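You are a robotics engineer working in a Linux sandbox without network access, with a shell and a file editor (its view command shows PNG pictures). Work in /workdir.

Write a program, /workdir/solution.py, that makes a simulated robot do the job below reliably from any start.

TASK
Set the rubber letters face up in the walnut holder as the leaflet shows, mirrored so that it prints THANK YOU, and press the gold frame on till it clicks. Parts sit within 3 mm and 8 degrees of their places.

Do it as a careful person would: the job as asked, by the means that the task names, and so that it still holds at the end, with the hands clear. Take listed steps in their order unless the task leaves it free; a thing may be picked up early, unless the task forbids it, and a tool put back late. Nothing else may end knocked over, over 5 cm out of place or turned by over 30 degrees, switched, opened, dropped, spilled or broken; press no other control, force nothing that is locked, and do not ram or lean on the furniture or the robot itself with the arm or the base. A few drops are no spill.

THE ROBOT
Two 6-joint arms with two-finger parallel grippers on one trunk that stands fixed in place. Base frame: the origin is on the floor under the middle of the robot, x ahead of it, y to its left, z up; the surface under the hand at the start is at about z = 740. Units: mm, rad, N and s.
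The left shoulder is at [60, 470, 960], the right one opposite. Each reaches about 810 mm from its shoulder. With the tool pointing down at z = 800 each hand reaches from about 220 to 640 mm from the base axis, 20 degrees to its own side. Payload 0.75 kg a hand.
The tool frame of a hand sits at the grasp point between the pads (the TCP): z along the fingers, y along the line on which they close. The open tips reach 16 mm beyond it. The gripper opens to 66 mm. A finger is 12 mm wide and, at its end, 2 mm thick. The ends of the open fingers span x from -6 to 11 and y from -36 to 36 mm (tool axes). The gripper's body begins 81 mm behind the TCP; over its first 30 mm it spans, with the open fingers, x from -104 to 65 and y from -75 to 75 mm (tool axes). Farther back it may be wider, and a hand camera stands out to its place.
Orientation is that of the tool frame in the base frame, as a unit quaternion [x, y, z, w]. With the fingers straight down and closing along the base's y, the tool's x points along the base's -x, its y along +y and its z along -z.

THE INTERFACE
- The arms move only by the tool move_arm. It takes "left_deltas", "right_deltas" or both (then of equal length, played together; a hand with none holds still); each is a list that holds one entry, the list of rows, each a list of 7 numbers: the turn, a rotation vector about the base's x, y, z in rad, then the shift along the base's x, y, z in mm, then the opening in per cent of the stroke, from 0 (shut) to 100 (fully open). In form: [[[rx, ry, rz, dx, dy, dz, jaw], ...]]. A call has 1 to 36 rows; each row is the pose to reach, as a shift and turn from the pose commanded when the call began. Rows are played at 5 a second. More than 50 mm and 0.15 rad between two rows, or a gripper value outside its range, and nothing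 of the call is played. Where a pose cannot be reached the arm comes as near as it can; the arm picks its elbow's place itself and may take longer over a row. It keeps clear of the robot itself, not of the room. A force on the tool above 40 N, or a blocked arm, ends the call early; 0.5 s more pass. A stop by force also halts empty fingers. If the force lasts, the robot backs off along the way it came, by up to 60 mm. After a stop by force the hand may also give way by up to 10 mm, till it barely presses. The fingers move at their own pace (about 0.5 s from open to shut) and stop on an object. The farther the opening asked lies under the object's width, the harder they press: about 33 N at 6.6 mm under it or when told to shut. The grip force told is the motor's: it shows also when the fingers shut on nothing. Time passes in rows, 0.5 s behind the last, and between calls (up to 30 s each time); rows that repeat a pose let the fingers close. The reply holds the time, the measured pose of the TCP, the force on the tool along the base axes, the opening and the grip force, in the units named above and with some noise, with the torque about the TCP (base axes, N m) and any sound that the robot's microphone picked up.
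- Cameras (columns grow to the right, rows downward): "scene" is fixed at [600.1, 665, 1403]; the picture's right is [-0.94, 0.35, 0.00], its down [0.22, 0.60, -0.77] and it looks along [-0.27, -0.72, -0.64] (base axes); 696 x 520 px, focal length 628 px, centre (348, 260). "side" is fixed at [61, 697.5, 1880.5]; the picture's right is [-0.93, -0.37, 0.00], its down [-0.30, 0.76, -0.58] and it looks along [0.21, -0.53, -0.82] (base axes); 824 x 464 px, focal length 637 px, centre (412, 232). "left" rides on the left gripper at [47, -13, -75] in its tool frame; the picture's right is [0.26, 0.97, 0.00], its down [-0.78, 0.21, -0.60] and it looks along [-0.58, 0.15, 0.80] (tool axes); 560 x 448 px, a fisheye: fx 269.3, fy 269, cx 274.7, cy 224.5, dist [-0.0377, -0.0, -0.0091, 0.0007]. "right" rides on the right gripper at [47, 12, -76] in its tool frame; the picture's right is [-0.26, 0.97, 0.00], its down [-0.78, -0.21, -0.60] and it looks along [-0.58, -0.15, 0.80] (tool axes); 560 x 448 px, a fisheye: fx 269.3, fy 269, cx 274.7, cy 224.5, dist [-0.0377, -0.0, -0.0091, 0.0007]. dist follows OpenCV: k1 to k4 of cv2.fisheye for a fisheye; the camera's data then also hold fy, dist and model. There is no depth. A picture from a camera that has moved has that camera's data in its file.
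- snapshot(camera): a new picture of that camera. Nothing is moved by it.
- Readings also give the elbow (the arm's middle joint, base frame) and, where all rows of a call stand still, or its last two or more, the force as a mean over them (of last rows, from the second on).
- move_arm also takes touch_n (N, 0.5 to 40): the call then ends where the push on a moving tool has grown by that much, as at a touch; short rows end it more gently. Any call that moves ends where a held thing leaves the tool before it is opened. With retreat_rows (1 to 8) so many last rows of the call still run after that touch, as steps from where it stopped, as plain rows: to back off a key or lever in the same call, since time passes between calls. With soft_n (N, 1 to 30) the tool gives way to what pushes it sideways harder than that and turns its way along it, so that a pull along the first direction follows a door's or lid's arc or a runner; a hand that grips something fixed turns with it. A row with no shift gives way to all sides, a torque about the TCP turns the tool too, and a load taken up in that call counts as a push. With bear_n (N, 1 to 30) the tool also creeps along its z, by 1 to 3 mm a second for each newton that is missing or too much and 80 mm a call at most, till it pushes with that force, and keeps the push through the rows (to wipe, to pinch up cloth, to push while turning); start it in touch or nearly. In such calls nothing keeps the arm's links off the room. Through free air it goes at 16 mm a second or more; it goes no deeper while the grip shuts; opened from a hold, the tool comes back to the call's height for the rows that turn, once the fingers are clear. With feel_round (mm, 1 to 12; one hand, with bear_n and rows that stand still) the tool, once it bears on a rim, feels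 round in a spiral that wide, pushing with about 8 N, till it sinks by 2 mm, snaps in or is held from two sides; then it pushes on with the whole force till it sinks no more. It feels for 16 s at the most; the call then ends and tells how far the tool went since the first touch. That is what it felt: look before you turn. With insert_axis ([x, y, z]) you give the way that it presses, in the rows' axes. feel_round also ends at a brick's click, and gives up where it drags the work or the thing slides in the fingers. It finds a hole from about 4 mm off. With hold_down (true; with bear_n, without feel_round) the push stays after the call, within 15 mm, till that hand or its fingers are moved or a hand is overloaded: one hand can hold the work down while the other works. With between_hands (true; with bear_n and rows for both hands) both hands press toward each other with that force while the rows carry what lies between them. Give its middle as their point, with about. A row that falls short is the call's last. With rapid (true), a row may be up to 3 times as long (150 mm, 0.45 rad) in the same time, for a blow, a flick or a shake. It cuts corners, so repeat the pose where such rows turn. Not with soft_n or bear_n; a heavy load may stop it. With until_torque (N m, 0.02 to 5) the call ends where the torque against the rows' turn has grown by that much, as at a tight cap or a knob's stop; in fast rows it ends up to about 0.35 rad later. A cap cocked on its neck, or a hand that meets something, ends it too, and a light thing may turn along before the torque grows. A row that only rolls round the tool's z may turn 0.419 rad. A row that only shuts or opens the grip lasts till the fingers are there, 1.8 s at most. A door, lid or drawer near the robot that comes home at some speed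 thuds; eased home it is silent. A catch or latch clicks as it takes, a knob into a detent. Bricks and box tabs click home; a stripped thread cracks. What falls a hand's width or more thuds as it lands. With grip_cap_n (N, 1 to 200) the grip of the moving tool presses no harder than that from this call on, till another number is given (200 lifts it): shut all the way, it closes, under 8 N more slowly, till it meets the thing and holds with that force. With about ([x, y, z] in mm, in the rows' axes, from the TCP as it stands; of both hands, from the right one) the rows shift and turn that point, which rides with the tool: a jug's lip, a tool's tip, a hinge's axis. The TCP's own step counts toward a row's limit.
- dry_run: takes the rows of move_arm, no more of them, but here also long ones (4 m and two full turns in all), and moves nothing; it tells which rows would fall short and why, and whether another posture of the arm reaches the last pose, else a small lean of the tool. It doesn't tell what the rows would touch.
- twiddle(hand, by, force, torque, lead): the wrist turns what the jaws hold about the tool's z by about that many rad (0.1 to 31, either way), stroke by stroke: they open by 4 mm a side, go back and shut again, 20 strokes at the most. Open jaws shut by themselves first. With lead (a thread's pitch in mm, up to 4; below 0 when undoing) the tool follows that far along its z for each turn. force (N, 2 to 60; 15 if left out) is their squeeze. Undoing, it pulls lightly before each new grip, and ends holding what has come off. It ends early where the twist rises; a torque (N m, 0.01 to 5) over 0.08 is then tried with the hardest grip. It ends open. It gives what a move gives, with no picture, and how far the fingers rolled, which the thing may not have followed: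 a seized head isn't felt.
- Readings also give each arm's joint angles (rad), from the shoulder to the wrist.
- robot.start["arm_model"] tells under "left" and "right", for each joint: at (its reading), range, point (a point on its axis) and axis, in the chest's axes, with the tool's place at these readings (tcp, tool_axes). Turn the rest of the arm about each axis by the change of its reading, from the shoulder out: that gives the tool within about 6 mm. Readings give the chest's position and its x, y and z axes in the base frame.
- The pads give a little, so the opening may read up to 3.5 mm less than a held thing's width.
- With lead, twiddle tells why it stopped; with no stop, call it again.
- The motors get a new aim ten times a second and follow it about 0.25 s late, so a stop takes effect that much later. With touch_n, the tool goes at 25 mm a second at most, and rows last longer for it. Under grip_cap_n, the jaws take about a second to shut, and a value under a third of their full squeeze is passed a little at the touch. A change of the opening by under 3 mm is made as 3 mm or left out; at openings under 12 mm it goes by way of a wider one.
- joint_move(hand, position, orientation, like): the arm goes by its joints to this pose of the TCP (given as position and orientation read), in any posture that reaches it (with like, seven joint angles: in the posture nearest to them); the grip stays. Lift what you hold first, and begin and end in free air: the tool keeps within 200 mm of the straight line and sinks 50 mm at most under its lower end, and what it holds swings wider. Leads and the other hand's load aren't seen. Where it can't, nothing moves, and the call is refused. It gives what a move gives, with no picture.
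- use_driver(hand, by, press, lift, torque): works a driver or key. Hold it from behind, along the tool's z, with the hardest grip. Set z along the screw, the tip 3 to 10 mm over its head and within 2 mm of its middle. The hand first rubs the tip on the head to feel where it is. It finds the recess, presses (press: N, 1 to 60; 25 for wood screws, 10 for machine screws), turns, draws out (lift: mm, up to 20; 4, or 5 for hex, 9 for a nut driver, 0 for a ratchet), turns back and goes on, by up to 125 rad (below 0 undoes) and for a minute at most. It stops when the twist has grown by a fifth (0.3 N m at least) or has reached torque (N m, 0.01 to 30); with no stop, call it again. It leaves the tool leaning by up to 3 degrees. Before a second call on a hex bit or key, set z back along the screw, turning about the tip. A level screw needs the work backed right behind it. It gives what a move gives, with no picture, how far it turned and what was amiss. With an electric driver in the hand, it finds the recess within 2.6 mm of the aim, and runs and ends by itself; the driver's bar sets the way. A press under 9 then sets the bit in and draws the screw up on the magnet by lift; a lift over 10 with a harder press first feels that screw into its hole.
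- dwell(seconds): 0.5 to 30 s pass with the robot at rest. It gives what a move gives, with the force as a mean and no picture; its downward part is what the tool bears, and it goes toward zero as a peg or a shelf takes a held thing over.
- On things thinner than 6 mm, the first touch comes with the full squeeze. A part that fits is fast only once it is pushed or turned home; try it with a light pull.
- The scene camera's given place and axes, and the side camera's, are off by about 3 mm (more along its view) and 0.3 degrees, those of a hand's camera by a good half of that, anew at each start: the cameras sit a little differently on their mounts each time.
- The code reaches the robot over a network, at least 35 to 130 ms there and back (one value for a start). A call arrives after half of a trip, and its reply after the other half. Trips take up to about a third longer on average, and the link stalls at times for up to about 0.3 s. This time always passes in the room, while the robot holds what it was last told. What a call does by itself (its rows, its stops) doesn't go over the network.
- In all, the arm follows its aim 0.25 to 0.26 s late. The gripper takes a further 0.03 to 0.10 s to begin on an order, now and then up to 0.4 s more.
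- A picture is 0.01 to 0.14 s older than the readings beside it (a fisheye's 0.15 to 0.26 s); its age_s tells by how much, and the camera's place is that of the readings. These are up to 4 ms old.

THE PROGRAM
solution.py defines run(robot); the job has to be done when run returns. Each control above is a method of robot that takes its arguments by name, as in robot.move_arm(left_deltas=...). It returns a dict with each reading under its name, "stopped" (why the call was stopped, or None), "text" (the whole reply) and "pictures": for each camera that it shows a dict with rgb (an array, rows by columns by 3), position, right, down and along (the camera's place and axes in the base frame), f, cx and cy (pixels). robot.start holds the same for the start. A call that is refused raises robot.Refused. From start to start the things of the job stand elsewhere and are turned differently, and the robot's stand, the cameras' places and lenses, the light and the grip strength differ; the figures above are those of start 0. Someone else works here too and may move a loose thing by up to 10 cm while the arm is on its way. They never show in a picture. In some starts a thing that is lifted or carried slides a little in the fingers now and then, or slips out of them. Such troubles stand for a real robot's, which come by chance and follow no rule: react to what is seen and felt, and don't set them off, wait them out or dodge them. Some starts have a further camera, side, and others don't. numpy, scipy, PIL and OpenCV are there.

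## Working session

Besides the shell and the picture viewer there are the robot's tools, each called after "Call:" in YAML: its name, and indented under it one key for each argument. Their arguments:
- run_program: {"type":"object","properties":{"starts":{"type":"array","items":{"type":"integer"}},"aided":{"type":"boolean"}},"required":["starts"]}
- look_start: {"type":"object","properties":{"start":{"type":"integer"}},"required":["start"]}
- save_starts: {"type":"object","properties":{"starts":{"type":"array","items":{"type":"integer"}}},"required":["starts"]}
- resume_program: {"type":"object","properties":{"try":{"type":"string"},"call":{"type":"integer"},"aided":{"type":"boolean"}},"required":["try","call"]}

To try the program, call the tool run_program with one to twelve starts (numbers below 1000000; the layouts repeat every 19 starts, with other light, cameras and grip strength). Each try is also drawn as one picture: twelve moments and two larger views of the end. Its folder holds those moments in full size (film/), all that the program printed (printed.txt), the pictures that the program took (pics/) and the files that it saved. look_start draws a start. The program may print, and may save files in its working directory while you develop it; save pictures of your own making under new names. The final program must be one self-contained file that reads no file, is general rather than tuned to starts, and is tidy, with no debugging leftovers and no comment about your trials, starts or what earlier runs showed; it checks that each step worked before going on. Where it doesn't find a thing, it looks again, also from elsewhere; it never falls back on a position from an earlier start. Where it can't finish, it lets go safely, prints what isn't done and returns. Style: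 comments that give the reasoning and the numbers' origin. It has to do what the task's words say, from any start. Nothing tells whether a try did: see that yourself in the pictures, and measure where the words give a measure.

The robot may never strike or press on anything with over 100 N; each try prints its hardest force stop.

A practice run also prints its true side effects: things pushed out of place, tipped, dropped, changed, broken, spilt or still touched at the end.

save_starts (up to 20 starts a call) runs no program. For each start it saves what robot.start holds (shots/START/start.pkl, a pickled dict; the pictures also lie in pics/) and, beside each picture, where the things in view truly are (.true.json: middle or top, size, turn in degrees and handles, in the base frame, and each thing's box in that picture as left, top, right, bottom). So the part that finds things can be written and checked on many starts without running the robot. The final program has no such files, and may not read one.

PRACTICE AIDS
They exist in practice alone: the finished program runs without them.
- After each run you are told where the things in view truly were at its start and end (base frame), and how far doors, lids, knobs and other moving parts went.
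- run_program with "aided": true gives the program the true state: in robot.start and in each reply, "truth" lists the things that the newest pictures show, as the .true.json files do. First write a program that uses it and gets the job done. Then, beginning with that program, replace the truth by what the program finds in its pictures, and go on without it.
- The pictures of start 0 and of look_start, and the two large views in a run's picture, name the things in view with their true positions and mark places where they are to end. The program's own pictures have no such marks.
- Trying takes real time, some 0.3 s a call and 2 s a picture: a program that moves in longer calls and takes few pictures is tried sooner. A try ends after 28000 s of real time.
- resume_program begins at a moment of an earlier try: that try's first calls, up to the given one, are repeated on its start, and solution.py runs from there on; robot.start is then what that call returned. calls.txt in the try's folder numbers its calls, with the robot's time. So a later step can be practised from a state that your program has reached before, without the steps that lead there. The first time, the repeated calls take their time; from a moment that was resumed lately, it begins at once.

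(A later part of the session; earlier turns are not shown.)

```bash
cd /workdir/dev && sed -n 1,330p src/pa_job.py
```

```text
# ---------------------------------------------------------------- the job

class Load:
    """A block in a hand or about to be: the grip, and its pose G in the tool frame."""

    # Its play in the fingers (across them, along them, upward), and a likely turn.
    PLAY, TURN = spread([0.7, 1.5, 1.5], [3, 1.5, 1.5]), 9 * DEG

    def __init__(self, grip, letter=None):
        self.grip, self.letter, self.G = grip, letter, inv(grip.tool)

    def balls(self):
        return np.r_[apply(self.G, MIDDLE), 26][None]

    def boxes(self, T):
        return block_boxes(T, 1.5)

    def places(self, scene, arm):
        """Poses just above the board at which it could be let go, each with a cost."""
        T = arm.tool @ self.G
        return [(cost, pose(R, set_down(R, spot[None], [BOARD_BOX])[0] + 2 * UP))
                for cost, spot in Planner(scene, [arm], Block(T, None)).free_spots()
                for R in (rz(yaw * DEG) @ T[:3, :3] for yaw in range(0, 360, 30))]

    def outline(self, T, eye, blockers=()):
        return block_outline(T, eye, self.letter, blockers)

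    def find(self, view, T, blockers):
        """Its pose in a view from right above; it has to be near T."""
        fit = fit_outline(view, lambda T, eye: self.outline(T, eye, blockers), T,
                          apply(T, MIDDLE), spread([2.5, 2.5, 1], [2, 2, 4]), (5, 3, 2), 150)
        inside = sample(view.pale, view.project(apply(fit.T, 0.6 * (CORNERS - MIDDLE) + MIDDLE)))
        if fit.share < 0.42 or inside.mean() < 0.3:
            raise Trouble("a block is not where it was")
        return fit.T


class FrameLoad(Load):
    """The same for the frame, which the pads hold upright by its flat sides."""

    PLAY, TURN = spread([0.7, 1.5, 1.5], [2, 0.3, 1]), 3 * DEG

    def balls(self):
        middles = apply(self.G, grid([-17, 17], np.linspace(-107, 107, 12), [7]))
        return np.c_[middles, np.full(len(middles), 13)]

    def boxes(self, T):
        return frame_boxes(T, 1.)

    def places(self, scene, arm):
        return [(abs(x) / 100, pose(R, [x, 0, BOARD_TOP + 1]))
                for x in (-85, -70, 70, 85) for R in (rz(0), rz(np.pi))
                if R[:, 0] @ (arm.tool @ self.G)[:3, 0] > 0]

    def outline(self, T, eye, blockers=()):
        return frame_outline(T, eye, blockers)

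    def find(self, view, T, blockers):
        fit = fit_outline(view, lambda T, eye: self.outline(T, eye, blockers), T,
                          T[:3, 3], spread([2, 2, 1], 0.7), (5, 3, 2), 150)
        if fit.share < 0.5:
            raise Trouble("the frame is not where it was")
        return fit.T


class Job:
    def __init__(self, robot):
        self.robot = robot
        self.scene = Scene()
        base = inv(self.locate_board())
        self.arms = [Arm(robot, hand, base) for hand in ("left", "right")]
        self.out = set(self.arms)       # the arms that are not parked
        self.load = None
        self.presses = 0                # on the frame, since it was laid on
        for arm in self.arms:
            self.look(arm)

    def locate_board(self):
        for camera in ("scene", "side", "left", "right"):
            try:
                board = find_board(snapshot(self.robot, camera))
            except self.robot.Refused:
                continue
            if board is not None:
                return board
        raise Trouble("no camera shows the board")

    # ------------------------------------------------------------ moving and looking

    def go(self, arm, tool):
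        """Takes the hand up, over and down to a pose, with the other arm out of the way."""
        for other in self.out - {arm}:
            self.park(other)
        self.out.add(arm)
        self.transit(arm, tool)

    def park(self, arm):
        side = 1 if arm.hand == "left" else -1
        self.transit(arm, arm.base @ pose(rz(-side * 0.5) @ DOWN, [290, 380 * side, 1000]))
        self.out.discard(arm)

    def transit(self, arm, tool):
        """Of ever higher ways, and then of ways nearer the robot, takes the first that is clear."""
        start, solids = arm.tool, self.scene.solids()
        load = self.load.balls() if self.load else np.zeros((0, 4))
        ways = []
        for back, height in ((0, 60), (0, 90), (0, 130), (60, 130), (120, 170), (180, 220)):
            ends = [shifted(T, UP * max(height - T[2, 3], 0)) for T in (start, tool)]
            middle = [shifted(T, [-back, 0, 0]) for T in ends] if back else []
            corners = np.array([np.clip(arm.joints(T), LOWEST - 0.2, HIGHEST + 0.1)
                                for T in (ends[0], *middle, ends[1], tool)])
            steps = np.concatenate([np.linspace(a, b, 14)[1:] for a, b in
                                    zip(corners[:-2], corners[1:-1])])[:-1]
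            gap = min(clearance(arm.model(q)[0], max(arm.jaw, arm.width), solids, load)
                      - 100 * meets_bar(arm.hand, q) for q in steps)
            ways.append((gap, corners))
            if gap > 6:
                break
        corners = max(ways, key=lambda way: way[0])[1]
        arm.travel(np.r_[[arm.q], corners])
        if norm(arm.tool[:3, 3] - tool[:3, 3]) > 12:
            arm.aim = None
            raise Trouble(f"the {arm.hand} arm did not get where it was sent")

    def look(self, arm):
        view = arm.view()
        held = self.load.boxes(arm.tool @ self.load.G) if self.load else []
        view.placed = place_view(arm, view, self.scene.seated, self.scene.things(grow=1.5) + held)
        return view

    def look_from(self, arm, tool):
        arm.jaw = STROKE
        self.go(arm, tool)
        return self.look(arm)

    def look_at_holder(self, arm):
        """A view of this arm's half of the holder, from as near above as it gets."""
        point = np.array([0, 50 if arm.hand == "left" else -50, 50])
        options = viewpoints(arm, point, 170, self.scene.solids())
        if not options:
            return self.look(arm)
        return self.look_from(arm, min(options, key=lambda o: o[1][2] + 0.05 * RNG.random())[0])

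    def survey(self, jitter=0.):
        """Finds all things anew, from five viewpoints of each hand: its half of the holder,
        the board in front of that, the near and the far corner, and the board's end."""
        views = []
        for arm in sorted(self.arms, key=lambda arm: arm not in self.out):
            side = np.array([1, 1 if arm.hand == "left" else -1, 1])
            views.append(self.look_at_holder(arm))
            for point, way in (([-80, 60, 10], [1, -1, -3]), ([-100, 235, 10], [1, -1, -4]),
                               ([70, 215, 10], [0, -1, -2]), ([10, 170, 10], [0.5, 1, -3])):
                point = side * point + jitter * RNG.normal(size=3) * [30, 30, 0]
                way = unit(side * way + jitter * RNG.normal(size=3))
                options = viewpoints(arm, point, 210, self.scene.solids())
                if options:
                    views.append(self.look_from(arm, max(options, key=lambda o: o[1] @ way)[0]))
        self.scene.rebuild([view for view in views if view.placed] or views)

    def look_round(self, point):
        """Three views of a point from the nearer arm, from ways as far apart as can be."""
        arm = min(self.arms, key=lambda arm: norm(apply(arm.base, SHOULDER[arm.hand]) - point))
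        options = viewpoints(arm, point, 150, self.scene.solids())
        views, ways = [], [-UP]
        for _ in range(3 if options else 0):
            tool, way = max(options, key=lambda o: min(angle(o[1], w) for w in ways)
                            + 0.1 * RNG.random())
            ways.append(way)
            views.append(self.look_from(arm, tool))
        return views

    def inspect(self, point, block=None):
        """Looks closely at a place and enters what lies there, instead of this block."""
        views = self.look_round(point)
        self.scene.blocks = [other for other in self.scene.blocks if other is not block]
        return self.scene.examine(views, point)

    # ------------------------------------------------------------ picking and placing

    def pick(self, arm, load, T, blockers):
        """Takes the thing with pose T, after a look from right above it. If the arm lands
        off its mark or the fingers close on the wrong width, it aims off and tries again."""
        grip, offset = load.grip, np.zeros(3)
        tool = T @ grip.tool
        arm.jaw = grip.opening
        self.go(arm, shifted(tool, back_way(tool) * HOVER))
        for _ in range(4):
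            T = load.find(self.look(arm), T, blockers)
            tool = T @ grip.tool
            arm.line(shifted(tool, offset), pace=8)
            if norm(apply(tool, PAD) - apply(arm.tool, PAD)) < 3.5:
                arm.set_jaw(0)
                if abs(arm.width + 1 - grip.width) < 2.5:       # the pads give about 1 mm
                    break
                arm.set_jaw(grip.opening)
            offset = np.clip(offset + 0.6 * (apply(tool, PAD) - apply(arm.tool, PAD)), -2.5, 2.5)
            arm.line(shifted(tool, back_way(tool) * HOVER))
        else:
            raise Trouble("the fingers do not get hold of a part")
        # The fingers have centred it and squared it up.
        in_hand, across = inv(arm.tool) @ T, grip.tool[:3, 1]
        R = rot(np.cross(in_hand[:3, :3] @ across, [0, 1, 0])) @ in_hand[:3, :3]
        pad = apply(inv(in_hand), PAD)
        load.G = pose(R, PAD - R @ (pad - across * (across @ pad)))
        self.load = load

    def look_at_load(self, arm):
        """Looks where the hand is, and how its load sits in it. It can slide and turn
        between the pads, but hardly across them, and a slide down is the likeliest."""
        load, view = self.load, self.look(arm)
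        tool = arm.tool
        start, pivot, across, up = tool @ load.G, apply(tool, PAD), tool[:3, 1], back_way(tool)
        axes = np.kron(np.eye(2), np.c_[across, np.cross(up, across), up])
        fits = [refine([view], load.outline, T, T, pivot, axes @ load.PLAY @ axes.T)
                for T in (moved(start, axes @ [0, along, rise, turn * load.TURN, 0, 0], pivot)
                          for along, rise, turn in grid([-3, 0, 3], [-9, -6, -3, 0, 3], [-1, 0, 1]))]

        def merit(fit):
            _, along, rise, turn = (step_between(start, fit.T, pivot) @ axes)[:4]
            return fit.share - 0.01 * (2 * abs(along) + max(-rise, 3 * rise) + abs(turn) / DEG)

        fit = max(fits, key=merit)
        if fit.share < 0.45 or arm.width < load.grip.width - 4:
            raise Trouble("what was held does not show in the hand")
        load.G = inv(tool) @ fit.T
        return view

    def release(self, arm):
        """Opens the fingers and lifts them off; gives the pose at which the load was let go."""
        T = arm.tool @ self.load.G
        arm.set_jaw(self.load.grip.opening)
        self.load = None
        arm.line(shifted(arm.tool, back_way(arm.tool) * HOVER))
        return T

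    def stage(self, arm, target):
        """Sets the held block down on the board, and sees how it has come to rest."""
        load = self.load
        self.go(arm, shifted(target, HOVER * UP) @ inv(load.G))
        self.look_at_load(arm)
        # If it has turned in the fingers, the hand keeps its pose and the block its lean.
        R = arm.tool[:3, :3] @ load.G[:3, :3]
        middle = apply(target, MIDDLE)
        T = pose(R, set_down(R, middle[None], self.scene.grounds())[0])
        arm.line(T @ inv(load.G), pace=6)
        middle = apply(self.release(arm), MIDDLE)
        view = self.look(arm)
        block = self.scene.examine([view], middle) if target[2, 2] > 0.5 else None
        if block is None or block.letter is None:
            block = self.inspect(middle, block)
        if block is None:
            raise Trouble("a block that was set down does not show")

    def feed(self, arm, target):
        """Feeds the held block into its pocket; tells whether it has got past the rim."""
        def depth():
            return HOLDER_TOP - apply(arm.tool, foot)[2]

        foot = self.load.G[:3, 3]
        above = shifted(target, (POCKET_DEPTH + 2.5) * UP) @ inv(self.load.G)
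        arm.line(above, pace=4)
        arm.trim(foot, above)
        tool = shifted(arm.tool, (depth() - 5.5) * UP)
        arm.line(tool, pace=2)
        if depth() < 2.5:
            # With the arm's spring on it, rub it round in a spiral until it drops in.
            miss = (target[:3, 3] - apply(arm.tool, foot))[:2]
            turns = np.linspace(0, 5 * np.pi, 20)
            spiral = (0.6 + turns / 11)[:, None] * np.c_[np.cos(turns), np.sin(turns)]
            q = np.r_[arm.joints(tool)[:3], arm.q[3:]]
            arm.play([q + arm.wrist_turn(foot, miss + step) for step in [*spiral, 0]])
        return depth() > 2.5

    def insert(self, arm, target):
        """Sets the held block into its pocket and checks that it sits there."""
        load, slot = self.load, LETTERS.index(self.load.letter)
        self.go(arm, shifted(target, (POCKET_DEPTH + 22) * UP) @ inv(load.G))
        self.look_at_load(arm)
        for attempt in range(6):
            if effort(arm, target @ inv(load.G), load.grip.width, self.scene.solids(), 4) == np.inf:
                raise Trouble(f"{load.letter} has turned too far in the fingers")
            arm.line(shifted(target, (POCKET_DEPTH + 8) * UP) @ inv(load.G), pace=6)
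            self.look_at_load(arm)
            if self.feed(arm, target):
                break
            arm.line(shifted(arm.tool, 16 * UP))
        else:
            raise Trouble(f"{load.letter} does not go into its pocket")
        arm.line(shifted(arm.tool, (target - arm.tool @ load.G)[2, 3] * UP), pace=4)
        self.release(arm)
        self.scene.seated.add(slot)
        if not self.scene.is_seated([self.look(arm)], slot):
            raise Trouble(f"{load.letter} does not seem to sit right")

    def hook(self, arm, target, end):
        """Lowers one end of the held frame first, 2 mm too far out, draws its skirt against
        the holder's end, and tips the other end down. So the holder sets its place
        lengthwise, and the rails close over the letters one after the other."""
        corner, outward = FRAME_SEAT[:3, 3] + [0, end * FRAME[1], 0], np.array([0, end, 0])
        pitch = np.array([-end * 3 * DEG, 0, 0])        # keeps the other end 12 mm higher
        point = apply(self.load.G @ inv(target), corner)
        above = moved(target, np.r_[2 * outward + 13 * UP, pitch], corner) @ inv(self.load.G)
        arm.line(above, pace=4)
        arm.trim(point, above, 2 * FRAME[1])
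        arm.line(shifted(arm.tool, (corner[2] + 2 - apply(arm.tool, point)[2]) * UP), pace=2)
        arm.play([arm.q + arm.wrist_turn(point, -pull * outward) for pull in (2, 4)])
        arm.line(moved(arm.tool, np.r_[-3 * UP, -pitch], apply(arm.tool, point)), pace=2)

    def recover(self):
        """Frees the hands: a load is set down on the board, empty fingers rise."""
        for arm in self.out:
            if self.load and arm.width > 8:
                arm.line(shifted(arm.tool, 30 * UP))
                self.put_away(arm)
            else:
                self.load = None
                arm.set_jaw(min(max(arm.width + 8, arm.jaw), STROKE))
                arm.line(shifted(arm.tool, max(80 - arm.tool[2, 3], 0) * UP))

    def put_away(self, arm):
        """Lets the load go just above a free place, however it is turned."""
        load, solids = self.load, self.scene.solids()
        cost, tool = min(((cost + effort(arm, T @ inv(load.G), load.grip.opening, solids, 3),
                           T @ inv(load.G)) for cost, T in load.places(self.scene, arm)),
                         key=lambda option: option[0])
        if cost < np.inf:
            self.go(arm, shifted(tool, HOVER * UP))
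            arm.line(tool, pace=6)
        self.release(arm)
```

```bash
cd /workdir/dev && sed -n 330,490p src/pa_job.py
```

```text
    # ------------------------------------------------------------ the steps

    def advance(self, slot):
        """Makes one hop toward getting this slot's letter into its pocket."""
        scene, letter = self.scene, LETTERS[slot]
        block = scene.block(letter) or scene.block(None)
        if block is None:
            while scene.doubtful:
                if self.inspect(scene.doubtful.pop(0)):
                    return
            raise Trouble(f"{letter} is nowhere to be seen")
        if block.T[2, 2] < 0.98 and not block.inspected:
            block = self.inspect(block.middle, block)
            if block:
                block.inspected = True
            return
        hop = (Planner(scene, self.arms, block).next_hop()
               or Planner(scene, self.arms, block, squeeze=2.5).next_hop())
        if hop is None:
            raise Trouble("no grip fits a block")
        self.pick(hop.arm, Load(hop.grip, block.letter), block.T, scene.blockers(block))
        scene.blocks.remove(block)
        (self.insert if hop.final else self.stage)(hop.arm, hop.target)

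    def lay_frame(self):
        """Lays the frame over the letters and lets it down onto their shoulders."""
        scene, T = self.scene, self.scene.frame
        solids = scene.solids(without=T)
        target = FRAME_SEAT if T[0, 0] > 0 else FRAME_SEAT @ HALF_TURN
        hop = cheapest(Hop(sum(effort(arm, P @ grip.tool, grip.opening, solids) for P in (T, target))
                           + (apply(grip.tool, PAD)[1] / 45) ** 2 + 0.2 * RNG.random(),
                           arm, grip, target, True) for arm in self.arms for grip in FRAME_GRIPS)
        if hop is None:
            raise Trouble("no grip fits the frame")
        arm, load = hop.arm, FrameLoad(hop.grip)
        for each in self.arms:
            each.clicks = 0
        self.pick(arm, load, T, scene.blockers(without=T))
        scene.frame = None
        # From beside the holder, one picture shows the frame and all that it will hide.
        self.go(arm, shifted(target, [np.copysign(45, T[0, 3]), 0, 32]) @ inv(load.G))
        self.look_at_load(arm)
        for end in (1, -1) * 3:
            arm.line(shifted(target, 22 * UP) @ inv(load.G), pace=8)
            self.look_at_frame(arm)
            self.hook(arm, target, end)
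            if self.look_at_frame(arm) < 4:     # at 7 mm its skirt would stand on the holder
                break
            arm.line(shifted(arm.tool, 18 * UP))
        else:
            raise Trouble("the frame does not go over the letters")
        scene.frame, self.presses = self.release(arm), 0

    def look_at_frame(self, arm):
        """Tells how high the held frame is above its seat."""
        view = self.look_at_load(arm)
        place_by_letters(arm, view, self.load.boxes(arm.tool @ self.load.G))
        return frame_height(arm.tool @ self.load.G)

    def press_frame(self):
        """Presses on the middle of the frame's rails, harder each time, until it clicks."""
        solids = self.scene.solids(without=self.scene.frame)
        cost, arm, tool = min(((effort(arm, tool, PRESS_OPENING, solids) + 0.2 * RNG.random(),
                                arm, tool) for arm in self.arms for tool in PRESS_POSES),
                              key=lambda option: option[0])
        if cost == np.inf:
            raise Trouble("no hand gets onto the frame")
        self.presses += 1
        arm.jaw = PRESS_OPENING
        self.go(arm, shifted(tool, HOVER * UP))
        self.look(arm)
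        arm.line(shifted(tool, 6 * UP), pace=8)
        arm.trim(PAD, tool)
        arm.line(shifted(arm.tool, (tool[2, 3] - 1 - arm.tool[2, 3]) * UP), pace=2)
        for newtons in (18, 25, 32):    # push fits take up to 30 N; the arm stops at 40
            if not self.clicked():
                arm.push(PAD, newtons)
        arm.line(shifted(tool, HOVER * UP))
        if not self.clicked():
            raise Trouble("the frame does not click")

    def clicked(self):
        return any(arm.clicks for arm in self.arms)

    def check_holder(self):
        """Looks at letters and frame with both hands."""
        arms = sorted(self.arms, key=lambda arm: arm not in self.out)
        views = [self.look_at_holder(arm) for arm in arms]
        self.scene.frame = self.scene.locate_frame(views)
        self.scene.check_seats([view for view in views if view.placed])

    def missing(self):
        return [slot for slot in range(9) if slot not in self.scene.seated]

    def step(self):
        """Does the next thing that is to be done."""
        scene = self.scene
        if self.missing():
            self.advance(self.missing()[0])
            if not self.missing():
                self.check_holder()
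        elif scene.frame is None:
            raise Trouble("the frame is nowhere to be seen")
        elif frame_height(scene.frame) < 6 and self.presses < 3:
            self.press_frame()
        else:
            self.lay_frame()

    def work(self):
        """Goes step by step until the frame has clicked. After any trouble it frees the
        hands and looks at everything anew, from other viewpoints."""
        troubles, lost = 0, True
        for _ in range(90):
            try:
                if lost:
                    if troubles:
                        self.recover()
                    self.survey(jitter=0.5 * bool(troubles))
                    lost = False
                if self.clicked() and not self.missing():
                    self.check_holder()
                    return
                self.step()
            except Trouble as trouble:
                print(f"Looking again: {trouble}.")
                troubles, lost = troubles + 1, True
                if troubles > 12:
                    return

    def finish(self):
        """Lets go of whatever is held and takes both arms away."""
        for step in [self.recover] + [functools.partial(self.park, arm) for arm in self.out]:
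            try:
                step()
            except Trouble as trouble:
                print(f"While clearing away: {trouble}.")

    def undone(self):
        frame = self.scene.frame
        things = [f"set the {LETTERS[slot]}" for slot in self.missing()]
        if frame is None or frame_height(frame) > 4:
            things.append("put the frame on")
        return things + ([] if self.clicked() else ["press the frame till it clicks"])


def run(robot):
    try:
        job = Job(robot)
    except Trouble as trouble:
        print(f"Nothing is done: {trouble}.")
        return
    job.work()
    job.finish()
    undone = job.undone()
    print("Not done: " + "; ".join(undone) + "." if undone else "The stamp is set and closed.")
```

```bash
cd /workdir/dev && cat src/p4_arm.py src/p8_scene.py
```

```text
# ---------------------------------------------------------------- the arms

# What stands between the readings and the true hand, with its likely size: an offset
# in each joint (the tool is 2 to 6 degrees off), sag per N m in four of them, a shift
# of the base against the board, and what the fingers leave unknown of the camera's seat.
ERROR_MEAN = np.r_[np.zeros(6), np.array([-0.15, -0.05, 0, 0]) * DEG, np.zeros(9)]
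ERROR_SIZE = np.r_[np.array([1.5, 0.8, 1, 3.5, 2.2, 3.5, 0.1, 0.2, 0.3, 0.1]) * DEG,
                   5, 5, 2, 1, 1, 1, np.full(3, 0.2 * DEG)]
UNMODELLED = spread(0.6, 0.15)      # the scatter of pictures about that model
YIELD = np.array([0, 2.9, 2.2, 5, 1.6, 0]) / 1000      # of each joint, in rad per N m


def lag(hand, q):
    """How far the joints rest beyond their aims, when going up and when going down:
    they droop under their load and trail by their friction. From the readings, in mrad."""
    load = gravity(hand, q)
    droop = np.array([0, 2.7, -1.8, 0, 0.3, 0]) + 1000 * YIELD * load
    friction = np.array([2.3, 8 + 1.73 * load[1], 6.7, 2, 3.5, 3.2])
    return (droop - friction) / 1000, (droop + friction) / 1000


class Trouble(Exception):
    """A step did not go as planned; the job looks again and goes on from there."""


def snapshot(robot, camera):
    return robot.snapshot(camera=camera)["pictures"][camera]


class Arm:
    """One arm. It learns from its camera where its hand truly is, and aims its
    joints beyond their goals by their friction, so that they come to rest on them."""

    def __init__(self, robot, hand, base):
        self.robot, self.hand, self.base = robot, hand, base
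        self.errors, self.error_cov = ERROR_MEAN.copy(), np.diag(ERROR_SIZE ** 2)
        self.sightings = []
        self.rest = np.eye(4)           # what the last picture added to the model
        self.aim = None
        self.jaw = STROKE
        self.clicks = 0                 # how many this arm's moves have caused
        self.read(robot.start)
        if self.width < STROKE - 2:
            self.set_jaw(STROKE)
        self.mount = self.find_mount(snapshot(robot, hand))

    # ------------------------------------------------------------ where the hand is

    def read(self, reply):
        """Takes in a reply. The joint angles come rounded, so the pose refines them."""
        hand = self.hand
        self.reply, self.width = reply, reply[hand + "_width"]
        self.clicks += bool(re.search("heard.*(snap|click)", reply["text"]))
        told = pose(Rotation.from_quat(reply[hand + "_orientation"]).as_matrix(),
                    reply[hand + "_position"])
        q = np.delete(reply[hand + "_joint angles"], 2) * SENSE[hand]
        T, points, axes = chain(hand, q)
        weight = np.r_[14, 14, 14, 1400, 1400, 1400]       # one over each reading's noise
        A = jacobian(points, axes, T[:3, 3]) * weight[:, None]
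        miss = step_between(T, told, T[:3, 3]) * weight
        self.q = q + np.linalg.solve(A.T @ A + 1000 ** 2 * np.eye(6), A.T @ miss)

    def find_mount(self, picture):
        """The camera's pose in the tool frame, set right by the fingers that it sees."""
        given = inv(chain(self.hand, self.q)[0]) @ camera_pose(picture)
        view, outline, cov = View(picture, given), finger_outline(self.width), spread(1.6, 0.2)
        fits = [fit_outline(view, lambda T, eye: outline, np.eye(4), view.eye, cov, (5, 3, 2))
                for _ in range(3)]
        return inv(max(fits, key=lambda fit: fit.share).T) @ given

    def model(self, q):
        """The tool's pose at the readings q, and its derivative by the errors."""
        errors, load = self.errors, gravity(self.hand, q)
        T, points, axes = chain(self.hand, q + errors[:6] + np.r_[0, errors[6:10], 0] * load)
        J = jacobian(points, axes, T[:3, 3])
        J = np.c_[J, J[:, 1:5] * load[1:5], np.eye(6, 3), np.kron(np.eye(2), T[:3, :3])]
        T = self.base @ shifted(T, errors[10:13]) @ pose(rot(errors[16:]), errors[13:16])
        return T, np.kron(np.eye(2), self.base[:3, :3]) @ J

    @property
    def tool(self):
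        return self.model(self.q)[0] @ self.rest

    def joints(self, tool):
        """The readings at which the tool truly has this pose."""
        errors = self.errors
        T = inv(self.base) @ tool @ inv(pose(rot(errors[16:]), errors[13:16]) @ self.rest)
        q = joints_for(self.hand, shifted(T, -errors[10:13])) - errors[:6]
        return q - np.r_[0, errors[6:10], 0] * gravity(self.hand, q)

    def reaches(self, tool, spare=0.):
        q = self.joints(tool)
        return ((q > LOWEST + spare) & (q < HIGHEST - spare)).all() and not meets_bar(self.hand, q)

    def doubt(self):
        """Covariance of the tool's pose, about the TCP."""
        J = self.model(self.q)[1]
        return J @ self.error_cov @ J.T + 2 * UNMODELLED

    def learn(self, tool, info):
        """Adds a sighting of the tool's true pose and fits the errors to all of them
        anew, robustly, so that a picture that was misread does no lasting harm."""
        self.sightings.append((self.q, tool, np.linalg.solve(np.eye(6) + info @ UNMODELLED, info)))
        for turn in range(4 if len(self.sightings) < 8 else 2):
            H = np.diag(ERROR_SIZE ** -2)
            pull = H @ (ERROR_MEAN - self.errors)
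            for q, seen, weight in self.sightings:
                T, J = self.model(q)
                miss = step_between(T, seen, T[:3, 3])
                if len(self.sightings) >= 8 or turn > 1:
                    weight = weight / (1 + miss @ weight @ miss / 12)
                H, pull = H + J.T @ weight @ J, pull + J.T @ weight @ miss
            self.error_cov = np.linalg.inv(H)
            self.errors = self.errors + self.error_cov @ pull
        self.correct(tool)

    def correct(self, tool):
        """Takes this as the tool's true pose, for the moves up to the next picture."""
        self.rest = inv(self.model(self.q)[0]) @ tool

    def view(self):
        """A picture from the hand's camera, placed by the model, with the fingers masked."""
        view = View(snapshot(self.robot, self.hand), self.tool @ self.mount)
        mask_fingers(view, self.tool, self.width)
        return view

    # ------------------------------------------------------------ moving

    def rebase(self):
        """Rows count from the last command, which is unknown at the start and after a
        stop. A joint move to where the hand already is makes it known."""
        aim = self.q - lag(self.hand, self.q)[1]
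        T = chain(self.hand, aim)[0]
        self.read(self.robot.joint_move(
            hand=self.hand, position=T[:3, 3].tolist(),
            orientation=Rotation.from_matrix(T[:3, :3]).as_quat().tolist(),
            like=list(self.reply[self.hand + "_joint angles"])))
        self.aim = aim

    def send(self, aims, **options):
        """Plays the joints' aims as rows, 36 to a call unless it would turn by over pi."""
        while aims:
            start, rows = chain(self.hand, self.aim)[0], []
            for aim in aims[:36]:
                step = step_between(start, chain(self.hand, aim)[0], start[:3, 3])
                rows.append([*step[3:].tolist(), *step[:3].tolist(), 100 * self.jaw / STROKE])
                if norm(step[3:]) > 2.8:
                    break
            self.read(self.robot.move_arm(**{self.hand + "_deltas": [rows]}, **options))
            self.aim, aims = aim, aims[len(rows):]
            if self.reply["stopped"] or "short" in self.reply["text"]:
                self.aim = None
                raise Trouble(f"the {self.hand} arm was stopped "
                              f"({self.reply['stopped'] or 'a row fell short'})")

    def play(self, goals, hold=1):
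        """Leads the readings through the goals, a row each, and notes how far behind
        its aim each joint ends."""
        if self.aim is None:
            self.rebase()
        aims, last, way = [self.aim], self.q, np.zeros(6, int)
        for goal in goals:
            going = np.abs(goal - last) > 4e-4
            way = np.where(going, np.sign(goal - last), way)
            last = np.where(going, goal, last)
            aim = np.where(going, goal - np.where(way > 0, *lag(self.hand, goal)), aims[-1])
            step = step_between(*(chain(self.hand, q)[0] for q in (aims[-1], aim)),
                                chain(self.hand, aim)[0][:3, 3])
            rows = int(max(norm(step[:3]) / 45, norm(step[3:]) / 0.14)) + 1   # a row's limits
            aims += list(np.linspace(aims[-1], aim, rows + 1)[1:])
        self.send(aims[1:] + aims[-1:] * hold)
        return way

    def follow(self, tools, pace=28., hold=1):
        """Moves through the tool poses by straight lines in the joints, at most `pace`
        mm a row, easing in and out."""
        corners = np.array([self.q] + [self.joints(T) for T in tools])
        return self.travel(corners, pace, hold)

    def travel(self, corners, pace=28., hold=1):
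        length = [0.]
        for a, b in zip(corners, corners[1:]):
            step = jacobian(*chain(self.hand, (a + b) / 2)[1:],
                            chain(self.hand, (a + b) / 2)[0][:3, 3]) @ (b - a)
            length.append(length[-1] + max(norm(step[:3]), 230 * norm(step[3:]), 1e-3))
        rows = int(1.25 * length[-1] / pace) + 1
        speed = np.minimum(np.minimum(np.arange(rows), np.arange(rows)[::-1]) + 1, 3)
        along = np.cumsum(speed) / speed.sum() * length[-1]
        return self.play(np.array([np.interp(along, length, q) for q in corners.T]).T, hold)

    def line(self, tool, pace=15., hold=1):
        """Moves the tool along a straight line."""
        start = self.tool
        step = step_between(start, tool, start[:3, 3])
        parts = int(max(norm(step[:3]) / 15, norm(step[3:]) / 0.1)) + 1
        return self.follow([moved(start, step * (k + 1) / parts, start[:3, 3])
                            for k in range(parts)], pace, hold)

    def wrist_turn(self, point, shift, yaw=0.):
        """The turn of the wrist alone that shifts a point of the tool sideways. The wrist
        has the least friction, and 1 mm costs it only 0.3 degrees of lean."""
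        T, points, axes = chain(self.hand, self.q + self.errors[:6])
        J = jacobian(points, axes, apply(T, point))[:, 3:]
        wanted = np.r_[self.base[:3, :3].T @ [*shift[:2], 0], 0, 0, yaw]
        weight = np.array([1, 1, 0.1, 10, 10, 100])     # height and lean count little
        turn = np.linalg.lstsq(J * weight[:, None], wanted * weight, rcond=None)[0]
        return np.r_[0, 0, 0, turn]

    def trim(self, point, tool, length=0.):
        """By the wrist, brings a point of the tool over its place at this tool pose to
        0.25 mm, and as well the end of a load of this length."""
        for _ in range(3):
            miss = step_between(self.tool, tool, apply(self.tool, point))
            if max(norm(miss[:2]), abs(miss[5]) * length) < 0.25:
                break
            self.play([self.q + self.wrist_turn(point, miss, miss[5] * bool(length))], hold=0)

    def push(self, point, newtons):
        """Bears down with a point of the tool that touches, then eases off. Each joint is
        aimed past its place by what it yields to that force, so the point stays put."""
        T, points, axes = chain(self.hand, self.q)
        torque = -newtons * jacobian(points, axes, apply(T, point))[2] / 1000
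        shares = [*np.linspace(0, 1, 7)[1:], 1, 1, 1, 1, 0.5, 0]
        self.send([self.aim + share * YIELD * torque for share in shares])

    def set_jaw(self, width):
        """Opens or shuts the fingers and waits until they are at rest."""
        if self.aim is None:
            self.rebase()
        self.jaw = width
        for _ in range(4):
            before = self.width
            self.send([self.aim] * 2)
            if abs(self.width - width) < 1.5 or abs(self.width - before) < 0.4:
                break
# ---------------------------------------------------------------- what is where

# The table, the cleats round the holder, and room for the heap of cloth at the right.
FIXTURES = [box([-400, -900, -50], [600, 900, 0]), BOARD_BOX, HOLDER_BOX,
            box([-31, -122, BOARD_TOP], [31, 122, 18]),
            box([-130, -600, 0], [170, -350, 40]), box([-110, -600, 0], [150, -395, 90])]
FRAME_SEAT = pose(p=[0, 0, 33])     # its 3 mm plate lies on the blocks' shoulders


def in_place(T, letter):
    """Whether a block is in its pocket, with a margin to the task's 3 mm and 8 degrees."""
    home = seat(LETTERS.index(letter))
    if letter in EITHER_WAY and T[:3, 0] @ home[:3, 0] < 0:
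        T = T @ HALF_TURN
    miss = step_between(home, T, apply(home, MIDDLE))
    return norm(miss[:3]) < 2.5 and norm(miss[3:]) < 5 * DEG


def frame_height(T):
    """How far the frame's highest corner is above its seat; infinite if it is not over it."""
    corners = apply(T, grid([-FRAME[0], FRAME[0]], [-FRAME[1], FRAME[1]], [0]))
    over = (np.abs(np.abs(corners[:, :2]) - FRAME) < 3).all() and T[2, 2] > 0
    return corners[:, 2].max() - FRAME_SEAT[2, 3] if over else np.inf


class Scene:
    """The things on the table, as last seen."""

    def __init__(self):
        self.leaflet = None
        self.frame = None
        self.seated = set()
        self.blocks = []
        self.doubtful = []          # pale spots that no block has explained

    def sheet(self):
        """The leaflet; until it has been seen, a wall as near as it could stand."""
        if self.leaflet is None:
            return box([0, -500, 0], [20, 500, SHEET[1]], shifted(SHEET_POSE, [140, 0, 0]))
        return box([0, -SHEET[0], -6], [20, *SHEET], self.leaflet @ SHEET_POSE)

    def frame_box(self):
        return [] if self.frame is None else [box([*-FRAME, 0], [*FRAME, FRAME_HEIGHT], self.frame)]

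    def grounds(self):
        return [BOARD_BOX, HOLDER_BOX] + self.frame_box()

    def things(self, without=None, grow=0.):
        """Boxes of all that stands on board and table, but for one block or the frame."""
        boxes = [self.sheet()]
        if self.frame is not None and self.frame is not without:
            boxes += frame_boxes(self.frame, grow)
        for slot in self.seated:
            boxes += block_boxes(seat(slot), min(grow, -0.1))
        for block in self.blocks:
            if block is not without:
                boxes += block_boxes(block.T, grow)
        return boxes

    def blockers(self, without=None):
        return [HOLDER_BOX] + self.things(without, 1.)

    def solids(self, without=None):
        return FIXTURES + self.things(without)

    def block(self, letter):
        return next((block for block in self.blocks if block.letter == letter), None)

    def is_seated(self, views, slot):
        """Whether the right letter sits in this pocket, the right way round and home;
        None if no view shows the pocket."""
        T, letter = seat(slot), LETTERS[slot]
        top = apply(T, BLOCK_TOP * UP)
        views = sorted((view for view in views if view.sees(top + grid([-8, 8], [-8, 8], [0])).all()
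                        and unit(view.eye - top)[2] > 0.5), key=lambda v: -sharpness(v, top))[:3]
        if not views:
            return None
        match, read, face = read_face(views, T, np.arange(4) * np.pi / 2, 2.5)
        if match < 0.75 or read != letter:
            return False
        if letter not in EITHER_WAY + ("H",) and face[:3, 0] @ T[:3, 0] < 0.5:
            return False
        others = [b for s in self.seated if s != slot for b in block_boxes(seat(s))]
        fit = fit_block(views, T, letter, [HOLDER_BOX] + others, spread([1, 1, 3], 3))
        return fit.share > 0.4 and in_place(fit.T, letter)

    def check_seats(self, views):
        """Notes which letters are in; of a pocket that no view shows, nothing changes."""
        if self.frame is not None and norm(self.frame[:2, 3]) < FRAME[0]:
            return                  # the frame covers them
        for slot in range(9):
            verdict = self.is_seated(views, slot)
            if verdict is not None:
                (self.seated.add if verdict else self.seated.discard)(slot)

    def add(self, block):
        """Enters a block; another one with its letter or at its place was an older sight."""
        self.blocks = [other for other in self.blocks if norm(other.middle - block.middle) > 15
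                       and (other.letter is None or other.letter != block.letter)]
        if block.letter and in_place(block.T, block.letter):
            self.seated.add(LETTERS.index(block.letter))
        else:
            self.blocks.append(block)

    def examine(self, views, point, count=3):
        """Enters the block that the views show near the point, if there is one."""
        grounds, blockers = self.grounds(), self.blockers()
        views = best_views(views, point, blockers, count)
        if not views:
            return None
        block = find_upright(views, point, grounds, blockers)
        if block is None:
            block, score = find_lying(views, point, grounds, blockers)
            if score < 0.88:
                return None
        self.add(block)
        return block

    def rebuild(self, views):
        """Finds everything anew in a set of views."""
        self.blocks, self.doubtful = [], []
        middle = sorted(views, key=lambda view: norm(view.eye[:2] - [85, 0]))[:4]
        if self.leaflet is None:
            self.leaflet = find_leaflet(views[::2])
        self.frame = self.locate_frame(middle)
        self.check_seats(views)
        grounds, blockers = self.grounds(), self.blockers()
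        for point, _ in pale_spots(views, grounds, blockers):
            near = best_views(views, point, blockers, 3)
            if near and self.is_open(point):
                block = find_upright(near, point, grounds, blockers)
                if block and self.block(block.letter) is None:
                    self.add(block)
        # The rest, with the upright blocks out of the picture.
        for point, _ in pale_spots(views, grounds, self.blockers())[:8]:
            if len(self.blocks) + len(self.seated) < 9 and self.is_open(point):
                if self.examine(views, point) is None:
                    self.doubtful.append(point)

    def is_open(self, point):
        """Whether there is room at the point for a block that is not yet known."""
        return distances(point[None], self.things())[0] > 7

    def locate_frame(self, views):
        """The frame's pose: where it was, on the holder, or else anywhere on the board."""
        starts = [shifted(FRAME_SEAT, UP * z) for z in (0, 6, 12)]
        starts += [] if self.frame is None else [self.frame]
        fit = max((refine(views, frame_outline, T, T, T[:3, 3], spread(3, 2), (6, 4, 3, 2))
                   for T in starts), key=lambda f: f.share)
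        if fit.share < 0.6:
            fit = max(fit, find_frame(views), key=lambda f: f.share)
        return fit.T if fit.share > 0.5 else None
```

```bash
cd /workdir/dev && cat src/p5_ground.py src/p3_hand.py
```

```text
# ---------------------------------------------------------------- board and holder

BOARD_BOX = box([*-BOARD, 0], [*BOARD, BOARD_TOP])
HOLDER_BOX = box([*-HOLDER, BOARD_TOP], [*HOLDER, HOLDER_TOP])


def pocket_place(slot):
    """The middle of a pocket's mouth; slot 0 is at the robot's right."""
    return np.array([0, (slot - 4) * PITCH, HOLDER_TOP])


def rim(middle, half, kind, sense, gap, weight=1.):
    """A level rectangle's outline; sense is 1 where the feature is higher outside."""
    signs = np.array([[1, 1, 0], [-1, 1, 0], [-1, -1, 0], [1, -1, 0], [1, 1, 0]])
    corners = middle + signs * np.r_[half, 0]
    return np.concatenate([edge(a, b, sense * unit(a + b - 2 * middle), kind, gap, weight)
                           for a, b in zip(corners, corners[1:])])


@functools.lru_cache(None)
def pocket_rim(slot):
    """An empty pocket is darker than the walnut round it."""
    return rim(pocket_place(slot), POCKET, BRIGHT, 1, 4, 0.7)


def ground_outline(eye, seated=(), blockers=()):
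    """Board, holder and the letters in it as seen from the eye. Shadows blur foot edges."""
    outline = np.concatenate([
        box_outline([*-HOLDER, BOARD_TOP], [*HOLDER, HOLDER_TOP], eye, BRIGHT, 1, 4, 0.3, 0.5),
        box_outline([*-BOARD, 0], [*BOARD, BOARD_TOP], eye, WARM, -1, 8, 0.3),
        *(seated_face(slot) if slot in seated else pocket_rim(slot) for slot in range(9))])
    blockers = [(HOLDER_BOX[0], HOLDER_BOX[1] - 0.1), *blockers]
    return outline[~hidden(outline[:, POINT], eye, blockers)]


def find_board(picture):
    """The board's pose in the base frame; None if the picture does not show it."""
    view = View(picture, camera_pose(picture))
    tops = np.r_[rim(HOLDER_TOP * UP, HOLDER, BRIGHT, 1, 14, 2.),
                 rim(BOARD_TOP * UP, BOARD, WARM, -1, 24)]
    places = grid(np.arange(280, 580, 7.), np.arange(-240, 240, 7.), [TABLE_Z])
    fits = []
    for T in sweep([view], tops, places, np.arange(-24, 25, 3) * DEG, 3):
        fits.append(fit_outline(view, lambda T, eye: ground_outline(apply(inv(T), eye)),
                                T, T[:3, 3], np.diag([6, 6, 3, 0.006, 0.006, 0.03]) ** 2))
    fit = max(fits, key=lambda f: f.share * f.seen)
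    if fit.share < 0.4:
        return None
    yaw = np.arctan2(fit.T[1, 0], fit.T[0, 0])
    return pose(rz(yaw), [*fit.T[:2, 3], TABLE_Z])


def place_view(arm, view, seated, blockers):
    """Puts a hand's view right by the board and holder in it; tells if that worked."""
    def outline_at(T, eye):
        return ground_outline(apply(inv(T), eye), seated, blockers)

    start, pivot, cov = np.eye(4), arm.tool[:3, 3], arm.doubt()
    lost = np.trace(cov[:3, :3]) > 3 ** 2
    fit = refine([view], outline_at, start, start, pivot, cov)
    for attempt in range(6):
        if fit.share > 0.6 and (attempt > 2 or not lost):
            break
        other = fit_outline(view, outline_at, start, pivot, cov * (1 + attempt // 2))
        fit = max(fit, other, key=lambda f: f.share * f.seen)
    if fit.share < 0.45 or fit.seen < 15:
        return False
    view.T = inv(fit.T) @ view.T
    arm.learn(view.T @ inv(arm.mount), fit.info)
    return True


def place_by_letters(arm, view, blockers):
    """The holder has a millimetre or two of play between its cleats. While the frame
    hides it, only the letters in the frame's window tell where it stands."""
    glyphs = np.concatenate([seated_glyph(slot, view.eye) for slot in range(9)])
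    glyphs = glyphs[~hidden(glyphs[:, POINT], view.eye, blockers)]
    fit = fit_outline(view, lambda T, eye: glyphs, np.eye(4), arm.tool[:3, 3],
                      spread(1.2, [0.15, 0.15, 0.4]), (5, 3, 2))
    if fit.share > 0.5:
        view.T = inv(fit.T) @ view.T
        arm.correct(view.T @ inv(arm.mount))


# ---------------------------------------------------------------- leaflet and frame

SHEET_POSE = pose(ry(SHEET_LEAN), [0, 0, 6])    # its lower edge stands 6 mm above the table


def leaflet_outline():
    corners = apply(SHEET_POSE, [[0, -SHEET[0], 0], [0, SHEET[0], 0], [0, *SHEET],
                                 [0, -SHEET[0], SHEET[1]], [0, -SHEET[0], 0]])
    middle = corners[:4].mean(0)
    return np.concatenate([edge(a, b, unit(2 * middle - a - b), BRIGHT, 12)
                           for a, b in zip(corners, corners[1:])])


def find_leaflet(views):
    """The pose of the leaflet's lower edge, behind the board; None if it does not show."""
    outline = leaflet_outline()
    places = grid(np.arange(BOARD[0], 320, 7.), np.arange(-260, 260, 10.), [0.])
    cov = np.diag([8, 12, 2, 0.006, 0.006, 0.04]) ** 2
    fits = [refine(views, lambda T, eye: outline, T, T, T[:3, 3], cov, (8, 6, 4, 3, 2))
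            for T in sweep(views, outline, places, np.arange(-21, 22, 3) * DEG, 4)]
    fit = max(fits, key=lambda f: f.share * f.seen)
    return fit.T if fit.share > 0.5 else None


def frame_boxes(T, grow=0.):
    """The frame's two rails and its two ends, each as a plate and a skirt."""
    (x, y), (u, v), top = FRAME + grow, WINDOW - grow, FRAME_HEIGHT + grow
    parts = (([u, -y, top - 3], [x, y, top]), ([x - 3, -y, -grow], [x, y, top]),
             ([-x, v, top - 3], [x, y, top]), ([-x, y - 3, -grow], [x, y, top]))
    return [box(low, high, side) for side in (T, T @ pose(rz(np.pi))) for low, high in parts]


def frame_outline(T, eye, blockers=()):
    """The frame's own origin lies under its middle, level with the skirt's lower edge."""
    outline = np.r_[
        box_outline([*-FRAME, 0], [*FRAME, FRAME_HEIGHT], apply(inv(T), eye), ANY, 1, 4, 0.4, 0.7),
        rim(FRAME_HEIGHT * UP, WINDOW, ANY, 1, 4)]
    return outline[~hidden(apply(T, outline[:, POINT]), eye, blockers)]


def find_frame(views):
    """The best fit of the frame, lying flat on the board."""
    tops = np.r_[rim(FRAME_HEIGHT * UP, FRAME, GOLD, -1, 14),
                 rim(FRAME_HEIGHT * UP, WINDOW, GOLD, 1, 14)]
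    places = grid(np.arange(-150, 180, 5.), np.arange(-200, 201, 8.), [BOARD_TOP])
    cov = np.diag([4, 6, 1, 0.006, 0.006, 0.04]) ** 2
    fits = [refine(views, frame_outline, T, T, T[:3, 3], cov, (6, 4, 3, 2))
            for T in sweep(views, tops, places, np.arange(-30, 31, 3) * DEG, 3)]
    return max(fits, key=lambda f: f.share * f.seen)


# ---------------------------------------------------------------- the hand's shape

STROKE = 66.
# Corners of a finger in the tool frame, with y counted outward from half the opening,
# as triangulated in the hand cameras' pictures: its blade, and its root.
BLADE = np.array([[-0.1, -1, 13.6], [9.7, -0.9, 13.7], [8.6, 1.5, 15.7], [0, 1.5, 15.7],
                  [-22.3, 5.1, -49], [20, 6, -39], [18, 19.3, -29.2], [-20, 20, -35]])
ROOT = np.array([[20, 6, -39], [18, 19.3, -29.2], [-22.3, 5.1, -49], [28, 6, -47],
                 [28, 26, -47], [24, 27, -72], [21, 5, -72], [-28, 5, -72]])
PAD = np.array([4., 0., 10.])       # the middle of the fingers' last 10 mm, where they grip
# Rail, housing, camera and wrist: they fill the span that the robot's data give.
BODY = (([-30, -75, -111], [30, 75, -72]), ([-112, -26, -140], [-30, 26, -81]),
        ([30, -28, -111], [65, 28, -68]), ([-38, -38, -235], [38, 38, -111]))


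def finger(corners, width, side):
    return (corners + [0, width / 2, 0]) * [1, side, 1]


def lines(corners, pairs, count):
    return np.concatenate([np.linspace(corners[i], corners[j], count) for i, j in pairs])


def finger_outline(width):
    """The three edges of each finger that always stand against the room."""
    rows = []
    for side in (-1, 1):
        p = finger(BLADE, width, side)
        rows += [edge(p[0], p[4], [-1, -side, 0], BRIGHT, 1.5),
                 edge(p[0], p[1], [0, -side, 1], BRIGHT, 0.7),
                 edge(p[2], p[6], [1, side, 0], BRIGHT, 1.5)]
    return np.concatenate(rows)


def mask_hull(view, points, margin):
    """Takes what the points cover, and a margin in pixels, out of the view's mask."""
    hull = cv2.convexHull(np.round(view.project(points) * 8).astype(np.int32))
    cv2.fillConvexPoly(view.mask, hull, 0, shift=3)
    cv2.polylines(view.mask, [hull], True, 0, 2 * margin, shift=3)


def mask_fingers(view, tool, width):
    pairs = [(i, j) for i in range(8) for j in range(i)]
    for side in (-1, 1):
        for part in (BLADE, ROOT):
            mask_hull(view, apply(tool, lines(finger(part, width, side), pairs, 5)), 4)
    view.mask[-45:] = 0             # the gripper's body


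@functools.lru_cache(None)
def hand_spheres(width):
    """The hand as balls (x, y, z, radius) that include the room it should be given:
    little at the fingertips, which are guided by sight, 7 mm round the body."""
    balls = []
    for side in (-1, 1):
        blade = lines(finger(BLADE, width, side), ((0, 4), (1, 5), (2, 6), (3, 7)), 9)
        balls.append(np.c_[blade, 1 + (16 - blade[:, 2]) / 16])
        balls.append(np.c_[finger(ROOT, width, side), np.full(len(ROOT), 7)])
    for low, high in BODY:
        axes = [np.linspace(a + 9, b - 9, int(np.ceil((b - a - 18) / 24)) + 1)
                for a, b in zip(low, high)]
        middles = grid(*axes)
        balls.append(np.c_[middles, np.full(len(middles), 19)])
    return np.concatenate(balls)


def clearance(tool, width, solids, load=np.zeros((0, 4))):
    """The least gap between the solids and the hand with its load, beyond their room."""
    balls = np.r_[hand_spheres(round(width)), load]
    return (distances(apply(tool, balls[:, :3]), solids) - balls[:, 3]).min()


# ---------------------------------------------------------------- the arm's kinematics

# The links and joint ranges of robot.start["arm_model"], in one sense for both arms.
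SHOULDER = {"left": np.array([60., 470, 960]), "right": np.array([60., -470, 960])}
SENSE = {"left": np.array([-1, 1, 1, -1, 1, -1]), "right": np.ones(6)}
UPPER_ARM, FOREARM, WRIST_TO_TCP = np.array([59.6, 0, 300]), 300., 199.7
# The ranges are cut to keep the elbow bent (straight at 0.2) and the wrist unflipped.
LOWEST = np.array([-2.9, -1.6, 0.5, -1.5, 0.3, -2.95])
HIGHEST = np.array([2.9, 1.15, 2.75, 1.5, 2.1, 2.95])
# The robot keeps these points of its hand out of a bar across its front, which ends at
# x = 200 and z = 860 of the base frame; both are fitted to what dry_run refuses.
GUARDED = np.concatenate([np.linspace([0, 17 * y, 16], [16 * x, 58 * y, -91], 8)
                          for x in (-1, 1) for y in (-1, 1)]
                         + [grid([-32, 38], [-17, 17], [-64, -94]), [[-95, 0, -118]]])


def chain(hand, q):
    """The tool's pose in the base frame, and a point and the axis of each joint."""
    waist = rz(q[0])
    upper = waist @ ry(q[1])
    fore = upper @ ry(q[2])
    wrist = fore @ rz(q[3]) @ ry(q[4])
    shoulder = SHOULDER[hand]
    elbow = shoulder + upper @ UPPER_ARM
    centre = elbow + fore[:, 2] * FOREARM
    return (pose(wrist @ rz(q[5]), centre + wrist[:, 2] * WRIST_TO_TCP),
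            np.array([shoulder, shoulder, elbow, centre, centre, centre]),
            np.array([UP, waist[:, 1], waist[:, 1], fore[:, 2], wrist[:, 1], wrist[:, 2]]))


def joints_for(hand, T):
    """The elbow-up joint angles for a tool pose; too far off, the arm comes out straight."""
    centre = T[:3, 3] - T[:3, 2] * WRIST_TO_TCP - SHOULDER[hand]
    upper, offset = norm(UPPER_ARM), np.arctan2(UPPER_ARM[0], UPPER_ARM[2])
    bend = np.arccos(np.clip((centre @ centre - upper ** 2 - FOREARM ** 2)
                             / (2 * upper * FOREARM), -1, 1))
    waist = np.arctan2(centre[1], centre[0])
    shoulder = (np.arctan2(np.hypot(*centre[:2]), centre[2]) - offset
                - np.arctan2(FOREARM * np.sin(bend), upper + FOREARM * np.cos(bend)))
    M = (rz(waist) @ ry(shoulder + bend + offset)).T @ T[:3, :3]
    return np.array([waist, shoulder, bend + offset, np.arctan2(M[1, 2], M[0, 2]),
                     np.arccos(np.clip(M[2, 2], -1, 1)), np.arctan2(M[2, 1], -M[2, 0])])


def meets_bar(hand, q):
    points = apply(chain(hand, q)[0], GUARDED)
    return ((points[:, 0] < 200) & (points[:, 2] < 860)).any()


def jacobian(points, axes, pivot):
    return np.r_[np.cross(axes, pivot - points).T, axes.T]


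def gravity(hand, q):
    """Torque of the arm's weight on each joint in N m, from rough masses of the links."""
    tool, points, axes = chain(hand, q)
    torque = np.zeros(6)
    for kg, middle, joints in ((0.8, (points[1] + points[2]) / 2, 2),
                               (0.7, (points[2] + points[3]) / 2, 3),
                               (1.0, points[3] + 80 * tool[:3, 2], 6)):
        torque[:joints] -= kg * 9.81e-3 * jacobian(points, axes, middle)[2, :joints]
    return torque
```

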